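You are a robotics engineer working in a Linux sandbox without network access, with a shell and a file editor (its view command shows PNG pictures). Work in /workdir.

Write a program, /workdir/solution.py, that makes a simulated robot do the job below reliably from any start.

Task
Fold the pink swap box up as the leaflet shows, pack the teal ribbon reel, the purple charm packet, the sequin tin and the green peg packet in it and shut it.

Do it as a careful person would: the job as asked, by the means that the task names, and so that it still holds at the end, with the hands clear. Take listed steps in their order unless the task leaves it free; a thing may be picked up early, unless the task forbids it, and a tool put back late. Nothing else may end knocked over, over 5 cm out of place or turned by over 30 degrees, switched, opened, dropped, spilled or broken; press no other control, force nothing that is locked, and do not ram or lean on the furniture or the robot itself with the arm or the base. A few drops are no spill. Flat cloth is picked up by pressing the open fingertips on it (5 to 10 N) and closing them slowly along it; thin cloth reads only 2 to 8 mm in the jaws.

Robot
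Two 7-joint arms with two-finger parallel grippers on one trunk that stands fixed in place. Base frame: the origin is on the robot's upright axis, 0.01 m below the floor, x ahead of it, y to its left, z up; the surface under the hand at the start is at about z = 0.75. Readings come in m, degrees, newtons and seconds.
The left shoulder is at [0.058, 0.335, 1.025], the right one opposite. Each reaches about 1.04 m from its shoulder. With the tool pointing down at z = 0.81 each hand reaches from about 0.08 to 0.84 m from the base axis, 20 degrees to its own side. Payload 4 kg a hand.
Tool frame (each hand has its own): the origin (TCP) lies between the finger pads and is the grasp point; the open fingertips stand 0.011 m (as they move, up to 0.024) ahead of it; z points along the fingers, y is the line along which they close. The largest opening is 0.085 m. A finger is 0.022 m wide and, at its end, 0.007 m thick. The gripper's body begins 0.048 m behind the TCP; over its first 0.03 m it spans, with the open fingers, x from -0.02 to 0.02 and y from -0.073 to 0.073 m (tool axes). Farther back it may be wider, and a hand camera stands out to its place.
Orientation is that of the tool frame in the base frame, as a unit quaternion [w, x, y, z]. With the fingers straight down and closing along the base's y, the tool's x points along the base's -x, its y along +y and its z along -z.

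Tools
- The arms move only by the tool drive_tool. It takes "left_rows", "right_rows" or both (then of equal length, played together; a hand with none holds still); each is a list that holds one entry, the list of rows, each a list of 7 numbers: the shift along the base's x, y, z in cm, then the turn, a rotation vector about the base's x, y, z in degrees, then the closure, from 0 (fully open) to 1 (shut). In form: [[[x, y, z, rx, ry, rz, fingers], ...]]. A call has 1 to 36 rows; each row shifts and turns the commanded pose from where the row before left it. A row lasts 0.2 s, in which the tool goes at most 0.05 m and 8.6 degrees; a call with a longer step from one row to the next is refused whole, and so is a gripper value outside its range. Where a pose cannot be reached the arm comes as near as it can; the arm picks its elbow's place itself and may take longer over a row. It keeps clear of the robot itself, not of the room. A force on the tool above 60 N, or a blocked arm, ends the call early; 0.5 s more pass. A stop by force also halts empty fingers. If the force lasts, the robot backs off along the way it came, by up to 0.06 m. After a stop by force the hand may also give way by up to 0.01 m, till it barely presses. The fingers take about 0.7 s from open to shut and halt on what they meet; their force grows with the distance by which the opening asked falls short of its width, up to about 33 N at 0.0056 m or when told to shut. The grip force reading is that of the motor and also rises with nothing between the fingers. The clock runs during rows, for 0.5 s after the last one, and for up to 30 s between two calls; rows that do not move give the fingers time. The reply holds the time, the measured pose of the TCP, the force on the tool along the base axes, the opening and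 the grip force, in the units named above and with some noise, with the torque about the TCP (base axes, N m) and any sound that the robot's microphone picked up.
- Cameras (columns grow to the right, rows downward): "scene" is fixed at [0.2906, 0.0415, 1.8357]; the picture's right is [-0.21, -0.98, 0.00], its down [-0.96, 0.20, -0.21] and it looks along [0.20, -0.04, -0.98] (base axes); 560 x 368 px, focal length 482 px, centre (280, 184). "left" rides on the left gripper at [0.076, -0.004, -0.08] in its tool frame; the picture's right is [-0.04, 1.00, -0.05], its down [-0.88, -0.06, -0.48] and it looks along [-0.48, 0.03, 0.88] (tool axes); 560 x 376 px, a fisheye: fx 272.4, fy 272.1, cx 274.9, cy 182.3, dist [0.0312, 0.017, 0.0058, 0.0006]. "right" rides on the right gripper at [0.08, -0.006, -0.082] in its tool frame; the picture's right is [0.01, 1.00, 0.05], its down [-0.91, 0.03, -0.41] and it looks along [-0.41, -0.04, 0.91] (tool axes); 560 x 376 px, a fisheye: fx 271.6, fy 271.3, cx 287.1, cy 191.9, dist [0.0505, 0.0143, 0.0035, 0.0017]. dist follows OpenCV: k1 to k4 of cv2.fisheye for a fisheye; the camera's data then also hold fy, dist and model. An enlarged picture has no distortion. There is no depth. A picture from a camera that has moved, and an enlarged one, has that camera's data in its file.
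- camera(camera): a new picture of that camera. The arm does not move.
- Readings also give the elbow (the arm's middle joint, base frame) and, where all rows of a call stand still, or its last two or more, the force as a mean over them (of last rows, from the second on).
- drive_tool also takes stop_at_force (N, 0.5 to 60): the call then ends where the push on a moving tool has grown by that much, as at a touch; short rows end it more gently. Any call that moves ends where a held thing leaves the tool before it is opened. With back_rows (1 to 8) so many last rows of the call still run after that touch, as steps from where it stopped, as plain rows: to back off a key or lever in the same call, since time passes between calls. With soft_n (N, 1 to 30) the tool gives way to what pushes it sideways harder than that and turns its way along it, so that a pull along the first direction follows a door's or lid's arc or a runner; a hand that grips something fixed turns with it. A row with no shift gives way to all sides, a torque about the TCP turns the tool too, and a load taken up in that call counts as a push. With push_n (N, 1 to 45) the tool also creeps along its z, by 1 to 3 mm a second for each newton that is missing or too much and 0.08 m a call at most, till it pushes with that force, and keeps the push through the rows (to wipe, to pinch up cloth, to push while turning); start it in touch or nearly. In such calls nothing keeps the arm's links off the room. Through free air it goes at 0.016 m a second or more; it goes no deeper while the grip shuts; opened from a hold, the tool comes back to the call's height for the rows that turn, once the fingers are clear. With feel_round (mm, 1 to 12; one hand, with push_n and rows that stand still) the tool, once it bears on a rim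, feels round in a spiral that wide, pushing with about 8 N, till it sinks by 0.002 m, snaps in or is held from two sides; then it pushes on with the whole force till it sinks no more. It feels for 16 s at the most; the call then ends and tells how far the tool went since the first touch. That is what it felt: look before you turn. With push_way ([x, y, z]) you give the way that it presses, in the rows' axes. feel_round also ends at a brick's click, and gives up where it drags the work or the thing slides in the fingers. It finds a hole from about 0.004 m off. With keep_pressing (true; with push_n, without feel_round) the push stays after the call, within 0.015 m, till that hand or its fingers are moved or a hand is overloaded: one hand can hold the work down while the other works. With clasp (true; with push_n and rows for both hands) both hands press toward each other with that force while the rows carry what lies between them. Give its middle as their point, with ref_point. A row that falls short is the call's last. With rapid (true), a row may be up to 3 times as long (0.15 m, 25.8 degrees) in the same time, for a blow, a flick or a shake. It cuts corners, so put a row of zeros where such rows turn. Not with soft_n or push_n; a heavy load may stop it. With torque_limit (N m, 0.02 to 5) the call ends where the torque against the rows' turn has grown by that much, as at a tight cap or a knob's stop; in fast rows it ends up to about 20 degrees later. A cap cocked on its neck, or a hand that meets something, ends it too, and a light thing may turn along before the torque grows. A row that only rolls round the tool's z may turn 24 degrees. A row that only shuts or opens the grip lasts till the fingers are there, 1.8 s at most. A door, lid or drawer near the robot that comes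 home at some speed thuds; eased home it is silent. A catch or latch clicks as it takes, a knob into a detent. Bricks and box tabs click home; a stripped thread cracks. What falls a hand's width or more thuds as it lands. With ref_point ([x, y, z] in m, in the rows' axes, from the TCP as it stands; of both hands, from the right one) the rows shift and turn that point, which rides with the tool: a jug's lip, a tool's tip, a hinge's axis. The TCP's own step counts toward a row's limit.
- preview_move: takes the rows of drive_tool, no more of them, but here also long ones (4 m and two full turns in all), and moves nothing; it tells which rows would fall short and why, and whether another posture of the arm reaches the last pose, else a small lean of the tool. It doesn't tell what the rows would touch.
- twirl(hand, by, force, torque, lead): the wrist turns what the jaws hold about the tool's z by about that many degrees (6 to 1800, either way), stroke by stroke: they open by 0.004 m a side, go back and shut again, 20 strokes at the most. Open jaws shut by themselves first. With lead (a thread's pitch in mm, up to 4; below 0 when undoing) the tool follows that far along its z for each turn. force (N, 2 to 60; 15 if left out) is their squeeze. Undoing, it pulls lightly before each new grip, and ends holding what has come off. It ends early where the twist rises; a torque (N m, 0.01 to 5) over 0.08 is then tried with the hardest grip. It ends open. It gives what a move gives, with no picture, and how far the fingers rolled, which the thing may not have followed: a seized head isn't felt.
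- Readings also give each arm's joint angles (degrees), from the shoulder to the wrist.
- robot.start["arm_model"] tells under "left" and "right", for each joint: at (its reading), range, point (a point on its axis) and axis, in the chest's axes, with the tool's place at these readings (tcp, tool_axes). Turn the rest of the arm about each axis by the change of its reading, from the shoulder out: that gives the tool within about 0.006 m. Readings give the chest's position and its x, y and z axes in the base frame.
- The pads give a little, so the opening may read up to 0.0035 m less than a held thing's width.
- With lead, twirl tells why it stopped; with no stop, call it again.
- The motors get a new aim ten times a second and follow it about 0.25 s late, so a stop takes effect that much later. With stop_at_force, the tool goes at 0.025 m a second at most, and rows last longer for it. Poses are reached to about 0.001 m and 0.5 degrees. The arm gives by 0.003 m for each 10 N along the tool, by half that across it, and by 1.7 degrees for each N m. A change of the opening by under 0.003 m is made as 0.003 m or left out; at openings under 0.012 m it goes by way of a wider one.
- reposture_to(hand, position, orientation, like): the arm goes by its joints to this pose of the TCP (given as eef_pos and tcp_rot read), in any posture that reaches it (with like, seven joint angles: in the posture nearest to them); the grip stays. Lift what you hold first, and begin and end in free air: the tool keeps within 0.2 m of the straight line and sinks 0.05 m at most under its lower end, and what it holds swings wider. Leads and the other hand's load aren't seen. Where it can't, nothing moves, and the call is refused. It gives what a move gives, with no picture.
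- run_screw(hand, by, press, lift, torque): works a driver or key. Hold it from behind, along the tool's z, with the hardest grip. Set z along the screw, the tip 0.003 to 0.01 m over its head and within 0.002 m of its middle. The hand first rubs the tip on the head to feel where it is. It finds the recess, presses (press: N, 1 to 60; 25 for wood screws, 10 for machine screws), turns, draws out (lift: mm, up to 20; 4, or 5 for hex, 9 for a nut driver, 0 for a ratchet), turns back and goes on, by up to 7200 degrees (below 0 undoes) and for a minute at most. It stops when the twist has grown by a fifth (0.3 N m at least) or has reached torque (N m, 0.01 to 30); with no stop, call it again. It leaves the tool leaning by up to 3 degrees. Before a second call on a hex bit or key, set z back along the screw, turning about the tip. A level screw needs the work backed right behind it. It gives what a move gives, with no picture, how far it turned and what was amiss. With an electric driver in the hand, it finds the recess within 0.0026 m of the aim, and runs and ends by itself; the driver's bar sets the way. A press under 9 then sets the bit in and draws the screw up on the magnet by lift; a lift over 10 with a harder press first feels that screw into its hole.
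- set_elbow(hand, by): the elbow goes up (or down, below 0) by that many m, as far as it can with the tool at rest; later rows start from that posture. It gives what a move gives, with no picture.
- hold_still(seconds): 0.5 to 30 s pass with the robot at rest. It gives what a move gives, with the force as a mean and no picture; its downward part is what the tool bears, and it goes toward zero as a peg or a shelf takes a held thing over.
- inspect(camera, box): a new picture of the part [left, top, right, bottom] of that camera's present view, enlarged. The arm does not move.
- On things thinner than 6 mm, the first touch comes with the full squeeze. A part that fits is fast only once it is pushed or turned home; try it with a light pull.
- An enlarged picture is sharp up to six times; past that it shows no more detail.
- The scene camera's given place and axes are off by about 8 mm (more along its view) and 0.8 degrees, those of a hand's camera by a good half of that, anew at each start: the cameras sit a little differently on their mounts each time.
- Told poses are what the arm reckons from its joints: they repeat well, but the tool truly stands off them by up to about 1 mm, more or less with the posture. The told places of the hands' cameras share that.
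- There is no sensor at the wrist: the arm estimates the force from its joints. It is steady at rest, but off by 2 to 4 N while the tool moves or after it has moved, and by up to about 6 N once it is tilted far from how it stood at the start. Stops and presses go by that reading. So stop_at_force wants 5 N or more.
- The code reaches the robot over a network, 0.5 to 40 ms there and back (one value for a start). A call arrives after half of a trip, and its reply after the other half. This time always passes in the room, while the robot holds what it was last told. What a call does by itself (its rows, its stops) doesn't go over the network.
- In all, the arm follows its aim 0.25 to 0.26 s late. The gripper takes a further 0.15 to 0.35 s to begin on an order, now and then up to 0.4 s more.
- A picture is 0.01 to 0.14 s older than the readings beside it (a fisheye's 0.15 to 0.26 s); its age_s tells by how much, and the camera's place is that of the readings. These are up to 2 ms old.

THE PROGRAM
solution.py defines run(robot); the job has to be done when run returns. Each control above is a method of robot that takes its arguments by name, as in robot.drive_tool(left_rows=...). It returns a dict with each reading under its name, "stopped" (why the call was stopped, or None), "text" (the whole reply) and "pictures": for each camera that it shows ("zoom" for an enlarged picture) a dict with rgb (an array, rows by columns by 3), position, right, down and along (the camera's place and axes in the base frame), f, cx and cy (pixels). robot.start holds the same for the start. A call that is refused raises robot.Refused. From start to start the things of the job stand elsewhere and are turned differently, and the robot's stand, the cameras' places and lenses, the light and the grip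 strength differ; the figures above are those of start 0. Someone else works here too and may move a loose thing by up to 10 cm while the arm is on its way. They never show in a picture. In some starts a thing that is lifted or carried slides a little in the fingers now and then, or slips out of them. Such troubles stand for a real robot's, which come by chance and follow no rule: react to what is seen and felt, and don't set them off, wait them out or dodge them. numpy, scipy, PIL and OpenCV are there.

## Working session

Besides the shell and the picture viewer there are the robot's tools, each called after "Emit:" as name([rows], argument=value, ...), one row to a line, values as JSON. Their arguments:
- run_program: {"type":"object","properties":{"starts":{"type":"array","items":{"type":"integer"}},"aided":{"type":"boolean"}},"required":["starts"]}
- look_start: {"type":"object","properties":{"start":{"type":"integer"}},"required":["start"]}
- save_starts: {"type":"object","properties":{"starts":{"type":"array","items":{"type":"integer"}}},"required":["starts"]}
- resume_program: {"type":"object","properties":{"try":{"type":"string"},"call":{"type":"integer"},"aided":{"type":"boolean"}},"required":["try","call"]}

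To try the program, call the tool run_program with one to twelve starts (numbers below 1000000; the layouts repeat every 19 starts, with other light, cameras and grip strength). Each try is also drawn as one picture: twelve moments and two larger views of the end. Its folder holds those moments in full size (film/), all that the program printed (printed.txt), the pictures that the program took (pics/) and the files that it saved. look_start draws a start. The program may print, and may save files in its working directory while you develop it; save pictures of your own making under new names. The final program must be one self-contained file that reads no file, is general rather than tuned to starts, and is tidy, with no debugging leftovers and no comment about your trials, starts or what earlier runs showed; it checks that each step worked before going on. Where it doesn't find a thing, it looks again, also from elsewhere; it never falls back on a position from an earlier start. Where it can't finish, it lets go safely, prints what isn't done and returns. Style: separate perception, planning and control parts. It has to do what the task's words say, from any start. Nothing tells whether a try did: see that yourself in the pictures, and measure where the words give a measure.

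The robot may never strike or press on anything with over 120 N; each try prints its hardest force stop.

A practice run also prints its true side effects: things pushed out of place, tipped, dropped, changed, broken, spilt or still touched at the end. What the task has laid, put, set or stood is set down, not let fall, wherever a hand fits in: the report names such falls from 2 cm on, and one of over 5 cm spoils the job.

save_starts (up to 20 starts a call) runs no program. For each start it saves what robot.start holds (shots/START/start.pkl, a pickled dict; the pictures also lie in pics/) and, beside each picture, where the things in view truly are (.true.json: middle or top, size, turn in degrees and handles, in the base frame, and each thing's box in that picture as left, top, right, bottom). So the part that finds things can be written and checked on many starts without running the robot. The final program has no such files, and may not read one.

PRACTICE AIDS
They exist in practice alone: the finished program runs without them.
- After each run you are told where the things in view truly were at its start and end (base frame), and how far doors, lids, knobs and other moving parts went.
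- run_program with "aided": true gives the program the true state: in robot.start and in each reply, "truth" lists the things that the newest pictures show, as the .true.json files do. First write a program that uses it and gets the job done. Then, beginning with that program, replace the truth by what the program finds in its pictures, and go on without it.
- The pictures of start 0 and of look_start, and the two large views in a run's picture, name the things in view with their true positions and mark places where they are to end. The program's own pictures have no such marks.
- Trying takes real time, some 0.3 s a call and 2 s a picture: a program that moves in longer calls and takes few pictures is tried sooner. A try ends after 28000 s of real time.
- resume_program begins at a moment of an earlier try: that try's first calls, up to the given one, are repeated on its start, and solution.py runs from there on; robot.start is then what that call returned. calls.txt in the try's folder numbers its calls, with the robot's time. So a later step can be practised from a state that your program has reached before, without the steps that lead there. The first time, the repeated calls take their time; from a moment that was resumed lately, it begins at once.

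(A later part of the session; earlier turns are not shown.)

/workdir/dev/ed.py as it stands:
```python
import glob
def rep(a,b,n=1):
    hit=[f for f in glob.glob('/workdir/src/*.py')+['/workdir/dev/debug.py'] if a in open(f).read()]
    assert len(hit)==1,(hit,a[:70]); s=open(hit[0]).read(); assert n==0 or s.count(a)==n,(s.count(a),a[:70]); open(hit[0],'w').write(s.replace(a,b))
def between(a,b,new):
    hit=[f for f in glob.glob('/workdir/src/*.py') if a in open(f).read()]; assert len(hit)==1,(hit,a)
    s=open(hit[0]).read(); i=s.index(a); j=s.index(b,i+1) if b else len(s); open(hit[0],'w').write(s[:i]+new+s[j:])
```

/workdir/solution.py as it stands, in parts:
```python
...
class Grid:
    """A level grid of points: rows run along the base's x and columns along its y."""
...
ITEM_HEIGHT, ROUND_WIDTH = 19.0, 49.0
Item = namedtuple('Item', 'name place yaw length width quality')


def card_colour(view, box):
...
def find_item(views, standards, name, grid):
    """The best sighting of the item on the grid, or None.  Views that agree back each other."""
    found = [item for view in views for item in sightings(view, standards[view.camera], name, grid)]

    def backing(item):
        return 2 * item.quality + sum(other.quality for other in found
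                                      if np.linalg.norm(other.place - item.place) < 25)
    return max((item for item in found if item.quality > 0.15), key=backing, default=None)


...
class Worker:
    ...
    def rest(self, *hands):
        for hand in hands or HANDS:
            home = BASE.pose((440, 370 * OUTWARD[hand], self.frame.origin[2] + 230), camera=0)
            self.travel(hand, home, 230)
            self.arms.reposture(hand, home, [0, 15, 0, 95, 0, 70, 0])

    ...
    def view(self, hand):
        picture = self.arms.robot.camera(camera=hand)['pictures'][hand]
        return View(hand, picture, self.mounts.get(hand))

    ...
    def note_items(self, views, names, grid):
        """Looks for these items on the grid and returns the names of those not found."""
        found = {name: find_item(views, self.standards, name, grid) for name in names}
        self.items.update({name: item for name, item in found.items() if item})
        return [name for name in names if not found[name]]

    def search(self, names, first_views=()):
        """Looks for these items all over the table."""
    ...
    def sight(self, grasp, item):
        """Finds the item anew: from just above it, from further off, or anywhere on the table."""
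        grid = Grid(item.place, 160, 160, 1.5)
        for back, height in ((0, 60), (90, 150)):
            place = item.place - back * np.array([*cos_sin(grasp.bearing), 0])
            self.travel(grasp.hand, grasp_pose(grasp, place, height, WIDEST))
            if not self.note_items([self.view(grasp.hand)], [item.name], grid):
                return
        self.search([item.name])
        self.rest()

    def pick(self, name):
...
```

View /workdir/v/m.png

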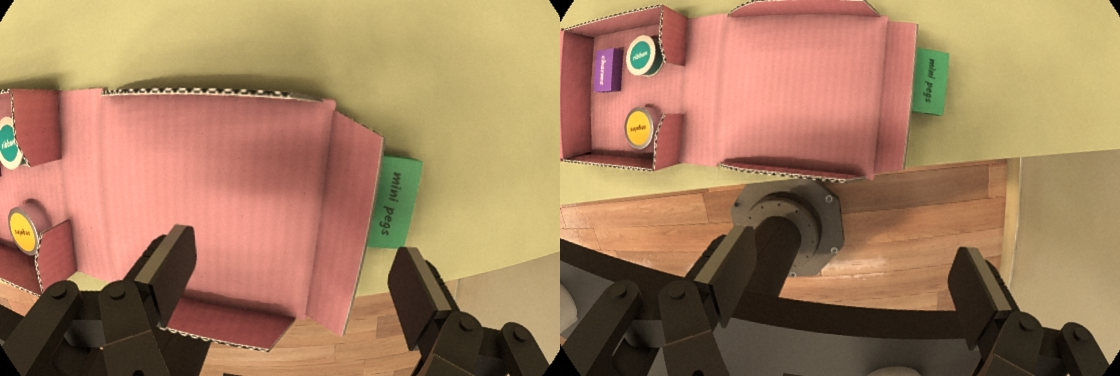

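```bash
cd /workdir && python3 - <<'E'
exec(open('dev/ed.py').read())
rep('''        grid = Grid(item.place, 160, 160, 1.5)
        for back, height in ((0, 60), (90, 150)):''','''        grid, views = Grid(item.place, 160, 160, 1.5), []
        for back, height in ((0, 60), (90, 150)):''')
rep('''            if not self.note_items([self.view(grasp.hand)], [item.name], grid):
                return
        self.search([item.name])
        self.rest()
''','''            views.append(self.view(grasp.hand))
            missing = self.note_items(views, [item.name], grid)
            if not missing and self.items[item.name].quality > CLEARLY_SEEN:
                return
        if missing:
            self.search(missing)
            self.rest()
''')
rep('''Item = namedtuple('Item', 'name place yaw length width quality')
''','''Item = namedtuple('Item', 'name place yaw length width quality')
BARELY_SEEN, CLEARLY_SEEN = 0.15, 0.4
''')
rep("if item.quality > 0.15)","if item.quality > BARELY_SEEN)")
E
grep -n "note_items\|find_item" dev/debug.py; cat dev/build.py | head -40; python3 dev/build.py final && python3 dev/smoke.py 3 | tail -5; wc solution.py; grep -n "print\|open(" solution.py
```

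```text
43:_fi=find_item
44:def find_item(views,standards,name,grid):
import sys,glob,json
# build.py final | build.py dev [until] [run[,run..] first]
s=''.join(open(f).read() for f in sorted(glob.glob('/workdir/src/*.py'))).rstrip()+'\n'
if sys.argv[1]=='dev':
    a=sys.argv[2:]+[None]*3; R=[]
    for pat in (a[1] or '').split(','):
        for f in sorted(glob.glob(f'/workdir/runs/{pat}/states.json')) if pat else []:
            d=json.load(open(f))
            if a[2] in d: R.append(d[a[2]]); print(f.split('/')[3],'resume at call',R[-1][0])
    s+=f'import zlib\nUNTIL={a[0]!r}; FIRST={a[2]!r}; N0=0; RESUME={R!r}\n'+open('/workdir/dev/debug.py').read()
import os
if os.environ.get('EXP'): s+=open(os.environ['EXP']).read()
open('/workdir/solution.py','w').write(s); compile(s,'solution.py','exec')
0 ok
1 ok
2 ok
 1596  8712 76023 solution.py
550:    else:                            # only the footprint is coloured at both heights
1594:            print(f'Stopped: {reason}. Not done: ' + '; '.join(name for name, _ in STEPS[index:]))
```

```bash
cd /workdir && cat src/10_model.py src/20_box_vision.py
```

```text
"""Fold a flat mailer box, pack four small things in it and shut it.

Lengths are in mm and angles in degrees.  The box's frame has its origin under the middle of
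the floor, u towards the front wall, v towards the robot and z up.  A hand's position is that
of its shut fingertips.
"""
import itertools
from collections import namedtuple

import cv2
import numpy as np
from scipy import ndimage
from scipy.spatial.transform import Rotation

# ======================================================================================
# Geometry and the model of the box
# ======================================================================================

HANDS = ('left', 'right')
UP = np.array([0.0, 0.0, 1.0])
FRONT, BACK = 1, -1                  # sign of u
NEAR, FAR = 1, -1                    # sign of v
END_NAME = {FRONT: 'front', BACK: 'back'}
EDGE_NAME = {NEAR: 'near', FAR: 'far'}
SIDES_UP = {'near side': (60, 98), 'far side': (60, 98)}
ROUGH_TABLE_Z = 745.0

CARD, MID = 3.1, 1.6                 # heights of the flat card's upper face and of its creases
HALF_LENGTH, HALF_WIDTH = 86.7, 81.5  # of the floor, between its creases
WALL, LID, FLAP, WING = 48.0, 163.0, 39.5, 39.5
EAR_U, WING_V = 83.2, 76.9           # creases of the ears and of the wings
INNER_END = 187.0                    # the flat blank's end on the side of the front wall
FLAP_U = -297.5                      # the flap's crease on the flat blank


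def cos_sin(angle):
    return np.cos(np.radians(angle)), np.sin(np.radians(angle))


def turn(vector):
    """The matrix of a rotation vector."""
    return cv2.Rodrigues(np.radians(np.asarray(vector, float)))[0]


def wrap(angle):
    return (angle + 180.0) % 360.0 - 180.0


class Pose(namedtuple('Pose', 'tip attitude gap')):
    """A hand's fingertips, its axes and its opening."""

    def at_level(self, z):
        return self._replace(tip=np.array([*self.tip[:2], z]))


class Frame:
    """The box's frame.  It is mirrored where the lid lies to the robot's left."""

    def __init__(self, origin, yaw):
        self.origin, self.yaw = np.array(origin, float), wrap(yaw)
        c, s = cos_sin(yaw)
        self.side = 1 if s >= 0 else -1
        self.axes = np.array([[c, s, 0], [-s * self.side, c * self.side, 0], [0, 0, 1]]).T

    def point(self, local):
        return self.origin + np.asarray(local, float) @ self.axes.T

    def local(self, point):
        return (np.asarray(point, float) - self.origin) @ self.axes

    def moved(self, dx=0.0, dy=0.0, dyaw=0.0, dz=0.0):
        return Frame(self.origin + [dx, dy, dz], self.yaw + dyaw)

    def attitude(self, lean=0.0, towards=0.0, camera=270.0):
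        """A hand that points down with its camera at one bearing, then leans to another.

        Bearings are counted from u to v.
        """
        c, s = cos_sin(towards)
        tilt = self.axes @ turn(lean * np.array([-s, c, 0]))
        x, z = tilt @ [*cos_sin(camera), 0], -tilt @ UP
        return np.column_stack([x, np.cross(z, x), z])

    def pose(self, place, lean=0.0, towards=0.0, camera=270.0, gap=0.0):
        return Pose(self.point(place), self.attitude(lean, towards, camera), gap)


Panel = namedtuple('Panel', 'parent crease outward outline')


def make_panels():
    """The flat blank: each panel's parent, a point of its crease, its direction and outline."""
    def both_halves(*half):
        return [*half, *[(u, -v) for u, v in half[::-1]]]

    def strip(parent, u0, u1, v0, v1):
        return parent, (u0, 0), (np.sign(u1 - u0), 0), both_halves((u0, v0), (u1, v1))

    panels = {
        'floor': strip(None, -HALF_LENGTH, HALF_LENGTH, HALF_WIDTH, HALF_WIDTH),
        'front': strip('floor', HALF_LENGTH, 134.6, HALF_WIDTH, HALF_WIDTH),
        'top': strip('front', 134.6, 141.3, 78.5, 78.5),
        'inner': ('top', (141.3, 0), (1, 0), both_halves(
            (141.3, 78.5), (INNER_END, 75.5), (INNER_END, 63), (190.2, 58), (190.2, 30),
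            (INNER_END, 25))),
        'back': strip('floor', -HALF_LENGTH, -134.5, HALF_WIDTH, HALF_WIDTH),
        'lid': strip('back', -134.5, FLAP_U, WING_V, WING_V),
        'flap': strip('lid', FLAP_U, FLAP_U - FLAP, 71, 60),
    }
    for sign, edge in EDGE_NAME.items():
        side = edge + ' side'
        for name, (parent, crease, outward, outline) in {
            side: ('floor', (0, HALF_WIDTH), (0, 1), [
                (-EAR_U, HALF_WIDTH), (EAR_U, HALF_WIDTH), (EAR_U, 130), (-EAR_U, 130)]),
            edge + ' front ear': (side, (EAR_U, 0), (1, 0), [
                (EAR_U, 84), (142.6, 84), (142.6, 118), (124, 128), (EAR_U, 128)]),
            edge + ' back ear': (side, (-EAR_U, 0), (-1, 0), [
                (-EAR_U, 84), (-138.4, 84), (-138.4, 118), (-119, 128), (-EAR_U, 128)]),
            edge + ' wing': ('lid', (0, WING_V), (0, 1), [
                (-141, WING_V), (-144, 88), (-154, 99), (-169, 109), (-184, 116.4), (-275, 116.4),
                (-291.5, WING_V)]),
        }.items():
            panels[name] = (parent, *[np.multiply(x, (1, sign)) for x in (crease, outward, outline)])
    return {name: Panel(parent, *[np.array(x, float) for x in rest])
            for name, (parent, *rest) in panels.items()}


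PANELS = make_panels()
NAMES = list(PANELS)


def branch(name):
    """A panel and all that hangs on it."""
    return [name] + [n for child in NAMES if PANELS[child].parent == name for n in branch(child)]


def sample_borders(spacing=5.0):
    """Points on all panels' borders: panel, place, outward normal and the panel beyond, or -1."""
    outlines = [panel.outline.astype(np.float32) for panel in PANELS.values()]
    rows = []
    for index, outline in enumerate(outlines):
        winding = np.sign(cv2.contourArea(outline, oriented=True))
        for a, b in zip(outline, np.roll(outline, -1, 0)):
            length = np.linalg.norm(b - a)
            normal = winding * np.array([b[1] - a[1], a[0] - b[0]]) / length
            count = int(length / spacing)
            for k in range(count):
                place = a + (b - a) * (k + 0.5) / count
                probe = tuple(map(float, place + 0.5 * normal))
                beyond = [i for i, other in enumerate(outlines)
                          if cv2.pointPolygonTest(other, probe, False) > 0]
                rows.append((index, (*place, MID), (*normal, 0), beyond[0] if beyond else -1))
    return [np.array(column) for column in zip(*rows)]


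BORDER_PANEL, BORDER_PLACE, BORDER_NORMAL, BORDER_BEYOND = sample_borders()
HULLS = [cv2.convexHull(panel.outline.astype(np.float32))[:, 0] for panel in PANELS.values()]


class Box:
    """A state of the box: its frame and the angle by which each panel is folded."""

    def __init__(self, frame, angles=None):
        self.frame, self.angles = frame, {**dict.fromkeys(NAMES, 0.0), **(angles or {})}
        poses = {None: (frame.axes, frame.origin)}
        for name, panel in PANELS.items():
            axes, origin = poses[panel.parent]
            fold = turn(self.angles[name] * np.array([panel.outward[1], -panel.outward[0], 0]))
            pivot = np.array([*panel.crease, MID])
            poses[name] = axes @ fold, origin + axes @ (pivot - fold @ pivot)
        self.axes, self.origins = (np.array([poses[name][k] for name in NAMES]) for k in (0, 1))

    def folded(self, angles):
        return Box(self.frame, {**self.angles, **angles})

    def point(self, name, flat):
        """Where points of the flat blank that belong to that panel are now."""
        index, flat = NAMES.index(name), np.asarray(flat, float)
        return self.origins[index] + flat @ self.axes[index, :, :2].T + MID * self.axes[index, :, 2]

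    def outlines(self):
        return [self.point(name, panel.outline) for name, panel in PANELS.items()]

    def border(self):
        offsets = np.einsum('nij,nj->ni', self.axes[BORDER_PANEL], BORDER_PLACE)
        return self.origins[BORDER_PANEL] + offsets

    def standing_points(self):
        """The points of the panels' borders that are off the table."""
        points = self.border()
        return points[points[:, 2] > self.frame.origin[2] + 10]

    def hides(self, points, eye, owners):
        """Which points are hidden from the eye by a panel other than their own."""
        hidden = np.zeros(len(points), bool)
        for index, hull in enumerate(HULLS):
            start = (points - self.origins[index]) @ self.axes[index] - MID * UP
            end = (eye - self.origins[index]) @ self.axes[index] - MID * UP
            crossing = (start[:, 2] * np.sign(end[2]) < -0.5) & (owners != index)
            start = start[crossing]
            hit = (start + (end - start) * (start[:, 2:] / (start[:, 2:] - end[2])))[:, None, :2]
            sides, offsets = np.roll(hull, -1, 0) - hull, hit - hull
            hidden[crossing] |= np.all(
                sides[:, 0] * offsets[..., 1] > sides[:, 1] * offsets[..., 0], axis=1)
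        return hidden


# ======================================================================================
# Perception
# ======================================================================================

GOOD_FIT, POOR_FIT = 0.58, 0.3       # agreement of a state of the box with a picture


class View:
    """A picture with its camera.  `mount` corrects the camera's turn and place, in its axes."""

    def __init__(self, camera, picture, mount=None):
        self.camera, self.rgb = camera, np.asarray(picture['rgb'], np.float32)
        self.told_place = 1000.0 * np.array(picture['position'])
        self.told_axes = np.array([picture[k] for k in ('right', 'down', 'along')], float).T
        self.focal = np.array([picture['f'], picture.get('fy', picture['f'])])
        self.centre = np.array([picture['cx'], picture['cy']]) - 0.5
        self.fisheye = picture['dist'] if picture.get('model') == 'fisheye' else None
        self.remount(np.zeros(6) if mount is None else mount)
        self.pinkness = np.log(cv2.GaussianBlur(self.rgb, (0, 0), 0.7) + 12) @ np.float32([1, -2, 1])

    def remount(self, mount):
        self.axes = self.told_axes @ turn(mount[:3])
        self.place = self.told_place + self.told_axes @ mount[3:]

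    def project(self, points):
        seen = (points - self.place) @ self.axes
        if self.fisheye is None:
            return self.centre + self.focal * seen[..., :2] / np.maximum(seen[..., 2:], 1.0)
        radius = np.hypot(seen[..., :1], seen[..., 1:2]) + 1e-9
        angle = np.arctan2(radius, seen[..., 2:])
        angle = angle * np.polyval([*self.fisheye[::-1], 1.0], angle ** 2)
        return self.centre + self.focal * seen[..., :2] * angle / radius

    def covers(self, pixels, margin=2):
        size = np.array(self.rgb.shape[1::-1])
        return np.all((pixels >= margin) & (pixels <= size - 1 - margin), axis=-1)


def sample(image, pixels):
    """The image at a two-dimensional array of pixel positions."""
    return cv2.remap(image, pixels.astype(np.float32), None, cv2.INTER_LINEAR,
                     borderMode=cv2.BORDER_REPLICATE)


class Grid:
    """A level grid of points: rows run along the base's x and columns along its y."""

    def __init__(self, middle, half_x, half_y, step):
        self.step = step
        x, y = (step * np.arange(-(half // step), half // step + 1) for half in (half_x, half_y))
        self.points = np.stack(np.meshgrid(x, y, [0.0], indexing='ij'), -1)[:, :, 0] + middle
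        self.shape = self.points.shape[:2]

    def cells(self, points):
        """(column, row) of each point."""
        return ((np.asarray(points)[..., :2] - self.points[0, 0, :2]) / self.step)[..., ::-1]

    def peaks(self, values, least):
        """The cells whose value is over `least` and the highest within 25 mm."""
        highest = ndimage.maximum_filter(values, int(50 / self.step))
        return [tuple(cell) for cell in np.argwhere((values == highest) & (values > least))]

    def fill(self, polygons):
        mask = np.zeros(self.shape, np.uint8)
        for polygon in polygons:
            cv2.fillPoly(mask, [np.round(16 * self.cells(polygon)).astype(np.int32)], 1, shift=4)
        return mask


def match_silhouette(views, box, reach, turns):
    """The box shifted and turned to where its silhouette is pinkest against its surroundings."""
    middle = box.frame.point((0, 0, CARD))
    patch, area = Grid(middle, 380, 380, 5), Grid(middle, 380 + reach, 380 + reach, 5)
    maps = []
    for view in views:
        pixels = view.project(area.points)
        pink, covered = np.clip(sample(view.pinkness, pixels), -0.6, 0.8), view.covers(pixels)
        maps.append(np.float32((pink - np.median(pink[covered]) - 0.15) * covered))
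    best_score, best = -np.inf, box
    for angle in turns:
        outlines, score = Box(box.frame.moved(dyaw=angle), box.angles).outlines(), 0.0
        for view, pink in zip(views, maps):
            eye = view.place
            inside = patch.fill([eye + (p - eye) * (eye[2] - middle[2])
                                 / np.maximum(eye[2] - p[:, 2:], 20) for p in outlines])
            ring = cv2.dilate(inside, np.ones((9, 9), np.uint8)) - inside
            band = inside - 0.75 * cv2.erode(inside, np.ones((9, 9), np.uint8))
            weights = np.float32(band / band.sum() - ring / ring.sum())
            score = score + cv2.matchTemplate(pink, weights, cv2.TM_CCORR)
        if score.max() > best_score:
            shift = np.array(np.unravel_index(score.argmax(), score.shape)) - len(score) // 2
            best_score = score.max()
            best = Box(box.frame.moved(*(area.step * shift), angle), box.angles)
    return best


class Edges:
    """Compares states of the box with one view: pink has to end where a visible face ends."""

    def __init__(self, view, box):
        self.view, self.dark = view, view.rgb[..., 0] < 70
        chosen = self.visible(box)
        pixels, normals = self.trace(box, chosen)
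        self.pink = self.evidence = np.zeros_like(view.pinkness)
        if len(chosen) >= 20:
            profiles = self.profiles(view.pinkness, pixels, normals, np.array([-7, 7]))
            high, low = np.percentile(profiles[:, 0], 60), np.percentile(profiles[:, 1], 25)
            span = max(high - low, 0.2)
            self.pink = np.float32(np.clip(1 + (view.pinkness - high) / span, 0, 1))
            self.evidence = np.clip(1 + (view.pinkness - high) / min(span / 2, 0.2), -1, 1)
            self.evidence[self.dark] = 0         # the black fingers may hide anything

    def facing(self, box):
        """Per panel: 1 if the camera sees its inner face, -1 if its outer one."""
        return np.sign(np.einsum('ij,ij->i', self.view.place - box.origins, box.axes[:, :, 2]) - MID)

    def places(self, box, chosen):
        panel = BORDER_PANEL[chosen]
        lift = (CARD - MID) * self.facing(box)[panel] * (BORDER_BEYOND[chosen] < 0)
        flat = BORDER_PLACE[chosen] + lift[:, None] * UP
        return box.origins[panel] + np.einsum('nij,nj->ni', box.axes[panel], flat)

    def visible(self, box, panels=None):
        """The border points in sight that lie on a cut edge or on the ridge of a fold."""
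        facing = self.facing(box)
        wanted = (BORDER_BEYOND < 0) | (facing[BORDER_PANEL] < facing[BORDER_BEYOND])
        if panels is not None:
            wanted &= np.isin(BORDER_PANEL, [NAMES.index(name) for name in panels])
        chosen = np.flatnonzero(wanted)
        places = self.places(box, chosen)
        return chosen[self.view.covers(self.view.project(places), 4)
                      & ~box.hides(places, self.view.place, BORDER_PANEL[chosen])]

    def trace(self, box, chosen):
        """Pixels of border points and the directions in the picture that lead off their faces."""
        view, panel, places = self.view, BORDER_PANEL[chosen], self.places(box, chosen)
        faces = box.axes[panel, :, 2] * self.facing(box)[panel, None]
        along = np.cross(faces, np.einsum('nij,nj->ni', box.axes[panel], BORDER_NORMAL[chosen]))
        pixels = view.project(places)
        normals = (view.project(places + along) - pixels)[:, ::-1] * [-1, 1]
        normals /= np.linalg.norm(normals, axis=1, keepdims=True) + 1e-9
        ridge = (CARD - MID) * view.focal[0] / np.linalg.norm(places - view.place, axis=1)
        return pixels + normals * (ridge * (BORDER_BEYOND[chosen] >= 0))[:, None], normals

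    @staticmethod
    def profiles(image, pixels, normals, offsets):
        if not len(pixels):
            return np.zeros((0, len(offsets)))
        return sample(image, pixels[:, None] + normals[:, None] * offsets[None, :, None])

    def support(self, box, panels=None):
        """Per visible border point, how sharply the pink ends there (up to 1)."""
        profiles = self.profiles(self.pink, *self.trace(box, self.visible(box, panels)),
                                 np.array([-1.5, 1.5]))
        return profiles[:, 0] - profiles[:, 1]

    def silhouette(self, box):
        pixels = np.int32(16 * np.clip(self.view.project(box.border()), -2000, 2000))
        inside = np.zeros(self.pink.shape, np.uint8)
        for index in range(len(NAMES)):
            cv2.fillPoly(inside, [pixels[BORDER_PANEL == index]], 1, shift=4)
        return inside

    def cover(self, box):
        """Pink pixels less other pixels within the box's silhouette."""
        return self.evidence[self.silhouette(box) > 0].sum()

    def agreement(self, box):
        """The share of the silhouette's border, where no finger hides it, that the picture bears out."""
        pixels, normals = self.trace(box, self.visible(box))
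        unclear = self.profiles(self.silhouette(box) | self.dark, pixels, normals, np.array([3]))[:, 0]
        support = self.support(box)[unclear == 0]
        return np.sum(support > 0.25) / max(len(support), 50)

    def find(self, box, reach, panels):
        """Border points near which the pink ends, the pixels where it does, and their normals."""
        chosen = self.visible(box, panels)
        pixels, normals = self.trace(box, chosen)
        offsets = np.arange(-reach - 1.5, reach + 1.6, 0.5)
        profiles = self.profiles(self.pink, pixels, normals, offsets)
        drops, offsets = profiles[:, :-4] - profiles[:, 4:], offsets[2:-2]
        peaks = 1 + np.argmax((drops * (1 - 0.4 * (offsets / reach) ** 2))[:, 1:-1], axis=1)
        before, top, after = (drops[np.arange(len(peaks)), peaks + k] for k in (-1, 0, 1))
        shifts = offsets[peaks] + np.clip(
            0.25 * (after - before) / np.maximum(2 * top - before - after, 1e-3), -0.5, 0.5)
        found = top > 0.25
        return chosen[found], (pixels + normals * shifts[:, None])[found], normals[found]

    def misses(self, box, found):
        chosen, targets, normals = found
        return np.einsum('ij,ij->i', self.trace(box, chosen)[0] - targets, normals)


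def fit_edges(edges, build, spreads, reaches, panels=None):
    """Robust Gauss-Newton fit.  `build` makes a Box of the unknowns, whose priors are `spreads`."""
    spreads = np.array(spreads, float)
    unknowns = np.zeros(len(spreads))
    for reach in reaches:
        box = build(unknowns)
        found = [e.find(box, reach, panels) for e in edges]

        def misses(values):
            state = build(values)
            return np.concatenate([e.misses(state, f) for e, f in zip(edges, found)])

        miss = misses(unknowns)
        slopes = np.column_stack([(misses(unknowns + 0.01 * unit) - miss) / 0.01
                                  for unit in np.eye(len(spreads))])
        slopes[np.abs(slopes) > 20] = 0          # a panel seen edge-on has changed its face
        step = np.zeros(len(spreads))
        for scale in (1.0, 0.5, 0.25, 0.25):
            weights = 1 / (1 + ((miss + slopes @ step) / (scale * reach + 0.3)) ** 2) ** 2
            step = -np.linalg.solve((slopes.T * weights) @ slopes + np.diag(spreads ** -2),
                                    slopes.T @ (weights * miss) + unknowns / spreads ** 2)
        unknowns = unknowns + step
    return build(unknowns), unknowns


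def find_blank(views, table_z):
    """The flat blank, anywhere on the table."""
    box = match_silhouette(views, Box(Frame((520, 0, table_z), 0)), 450, range(0, 360, 8))
    return match_silhouette(views, box, 30, range(-6, 7, 2))


def calibrate(views, box, height_spread):
    """Fits the flat blank and the cameras' mounts together: (box, mounts, least agreement)."""
    cameras = sorted({view.camera for view in views})
    edges = [Edges(view, box) for view in views]

    def mounts(values):
        return dict(zip(cameras, values[4:].reshape(-1, 6)))

    def build(values):
        for view in views:
            view.remount(mounts(values)[view.camera])
        return Box(box.frame.moved(*values[:4]))

    spreads = [30, 30, 10, height_spread] + [0.25, 0.25, 0.25, 2, 2, 5] * len(cameras)
    fitted, values = fit_edges(edges, build, spreads, (14, 10, 6, 4, 2, 2))
    return fitted, mounts(values), min(e.agreement(fitted) for e in edges)


def track_box(view, box, ranges):
    """The box's present state and its agreement with the view.

    `ranges` holds the least and greatest angle of each panel to be measured, parents first.
    """
    known = [name for name in NAMES if not any(name in branch(other) for other in ranges)]

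    def refine(edges, state, names, reaches, panels=None):
        def build(values):
            changed = {name: state.angles[name] + v for name, v in zip(names, values[3:])}
            return Box(state.frame.moved(*values[:3]), {**state.angles, **changed})
        return fit_edges([edges], build, [3, 3, 1] + [3] * len(names), reaches, panels)[0]

    def measure(frame):
        state = Box(frame, box.angles)
        edges = Edges(view, state)
        for reaches, panels in (((12, 6, 3), known), ((6, 3, 2), None)):
            state = refine(edges, state, [], reaches, panels)
            for name, (low, high) in ranges.items():
                trials = [state.folded({name: a}) for a in np.arange(low, high + 1, 2.0)]
                scores = [edges.support(t, branch(name)).sum() + 0.1 * edges.cover(t) for t in trials]
                state = trials[np.argmax(scores)]
        state = refine(edges, state, list(ranges), (3, 2))
        return state, edges.agreement(state)

    best, best_fit = measure(box.frame)
    expected = box.folded({name: np.clip(box.angles[name], *span) for name, span in ranges.items()})
    for shape in (best, expected)[:1 + (best_fit < GOOD_FIT)]:       # has the box been moved?
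        rough = match_silhouette([view], shape, 130, range(-24, 25, 6))
        if np.linalg.norm(rough.frame.origin - best.frame.origin) > 8:
            moved, fit = measure(measure(rough.frame)[0].frame)
            if fit > 1.15 * best_fit:
                best, best_fit = moved, fit
    return best, best_fit
```

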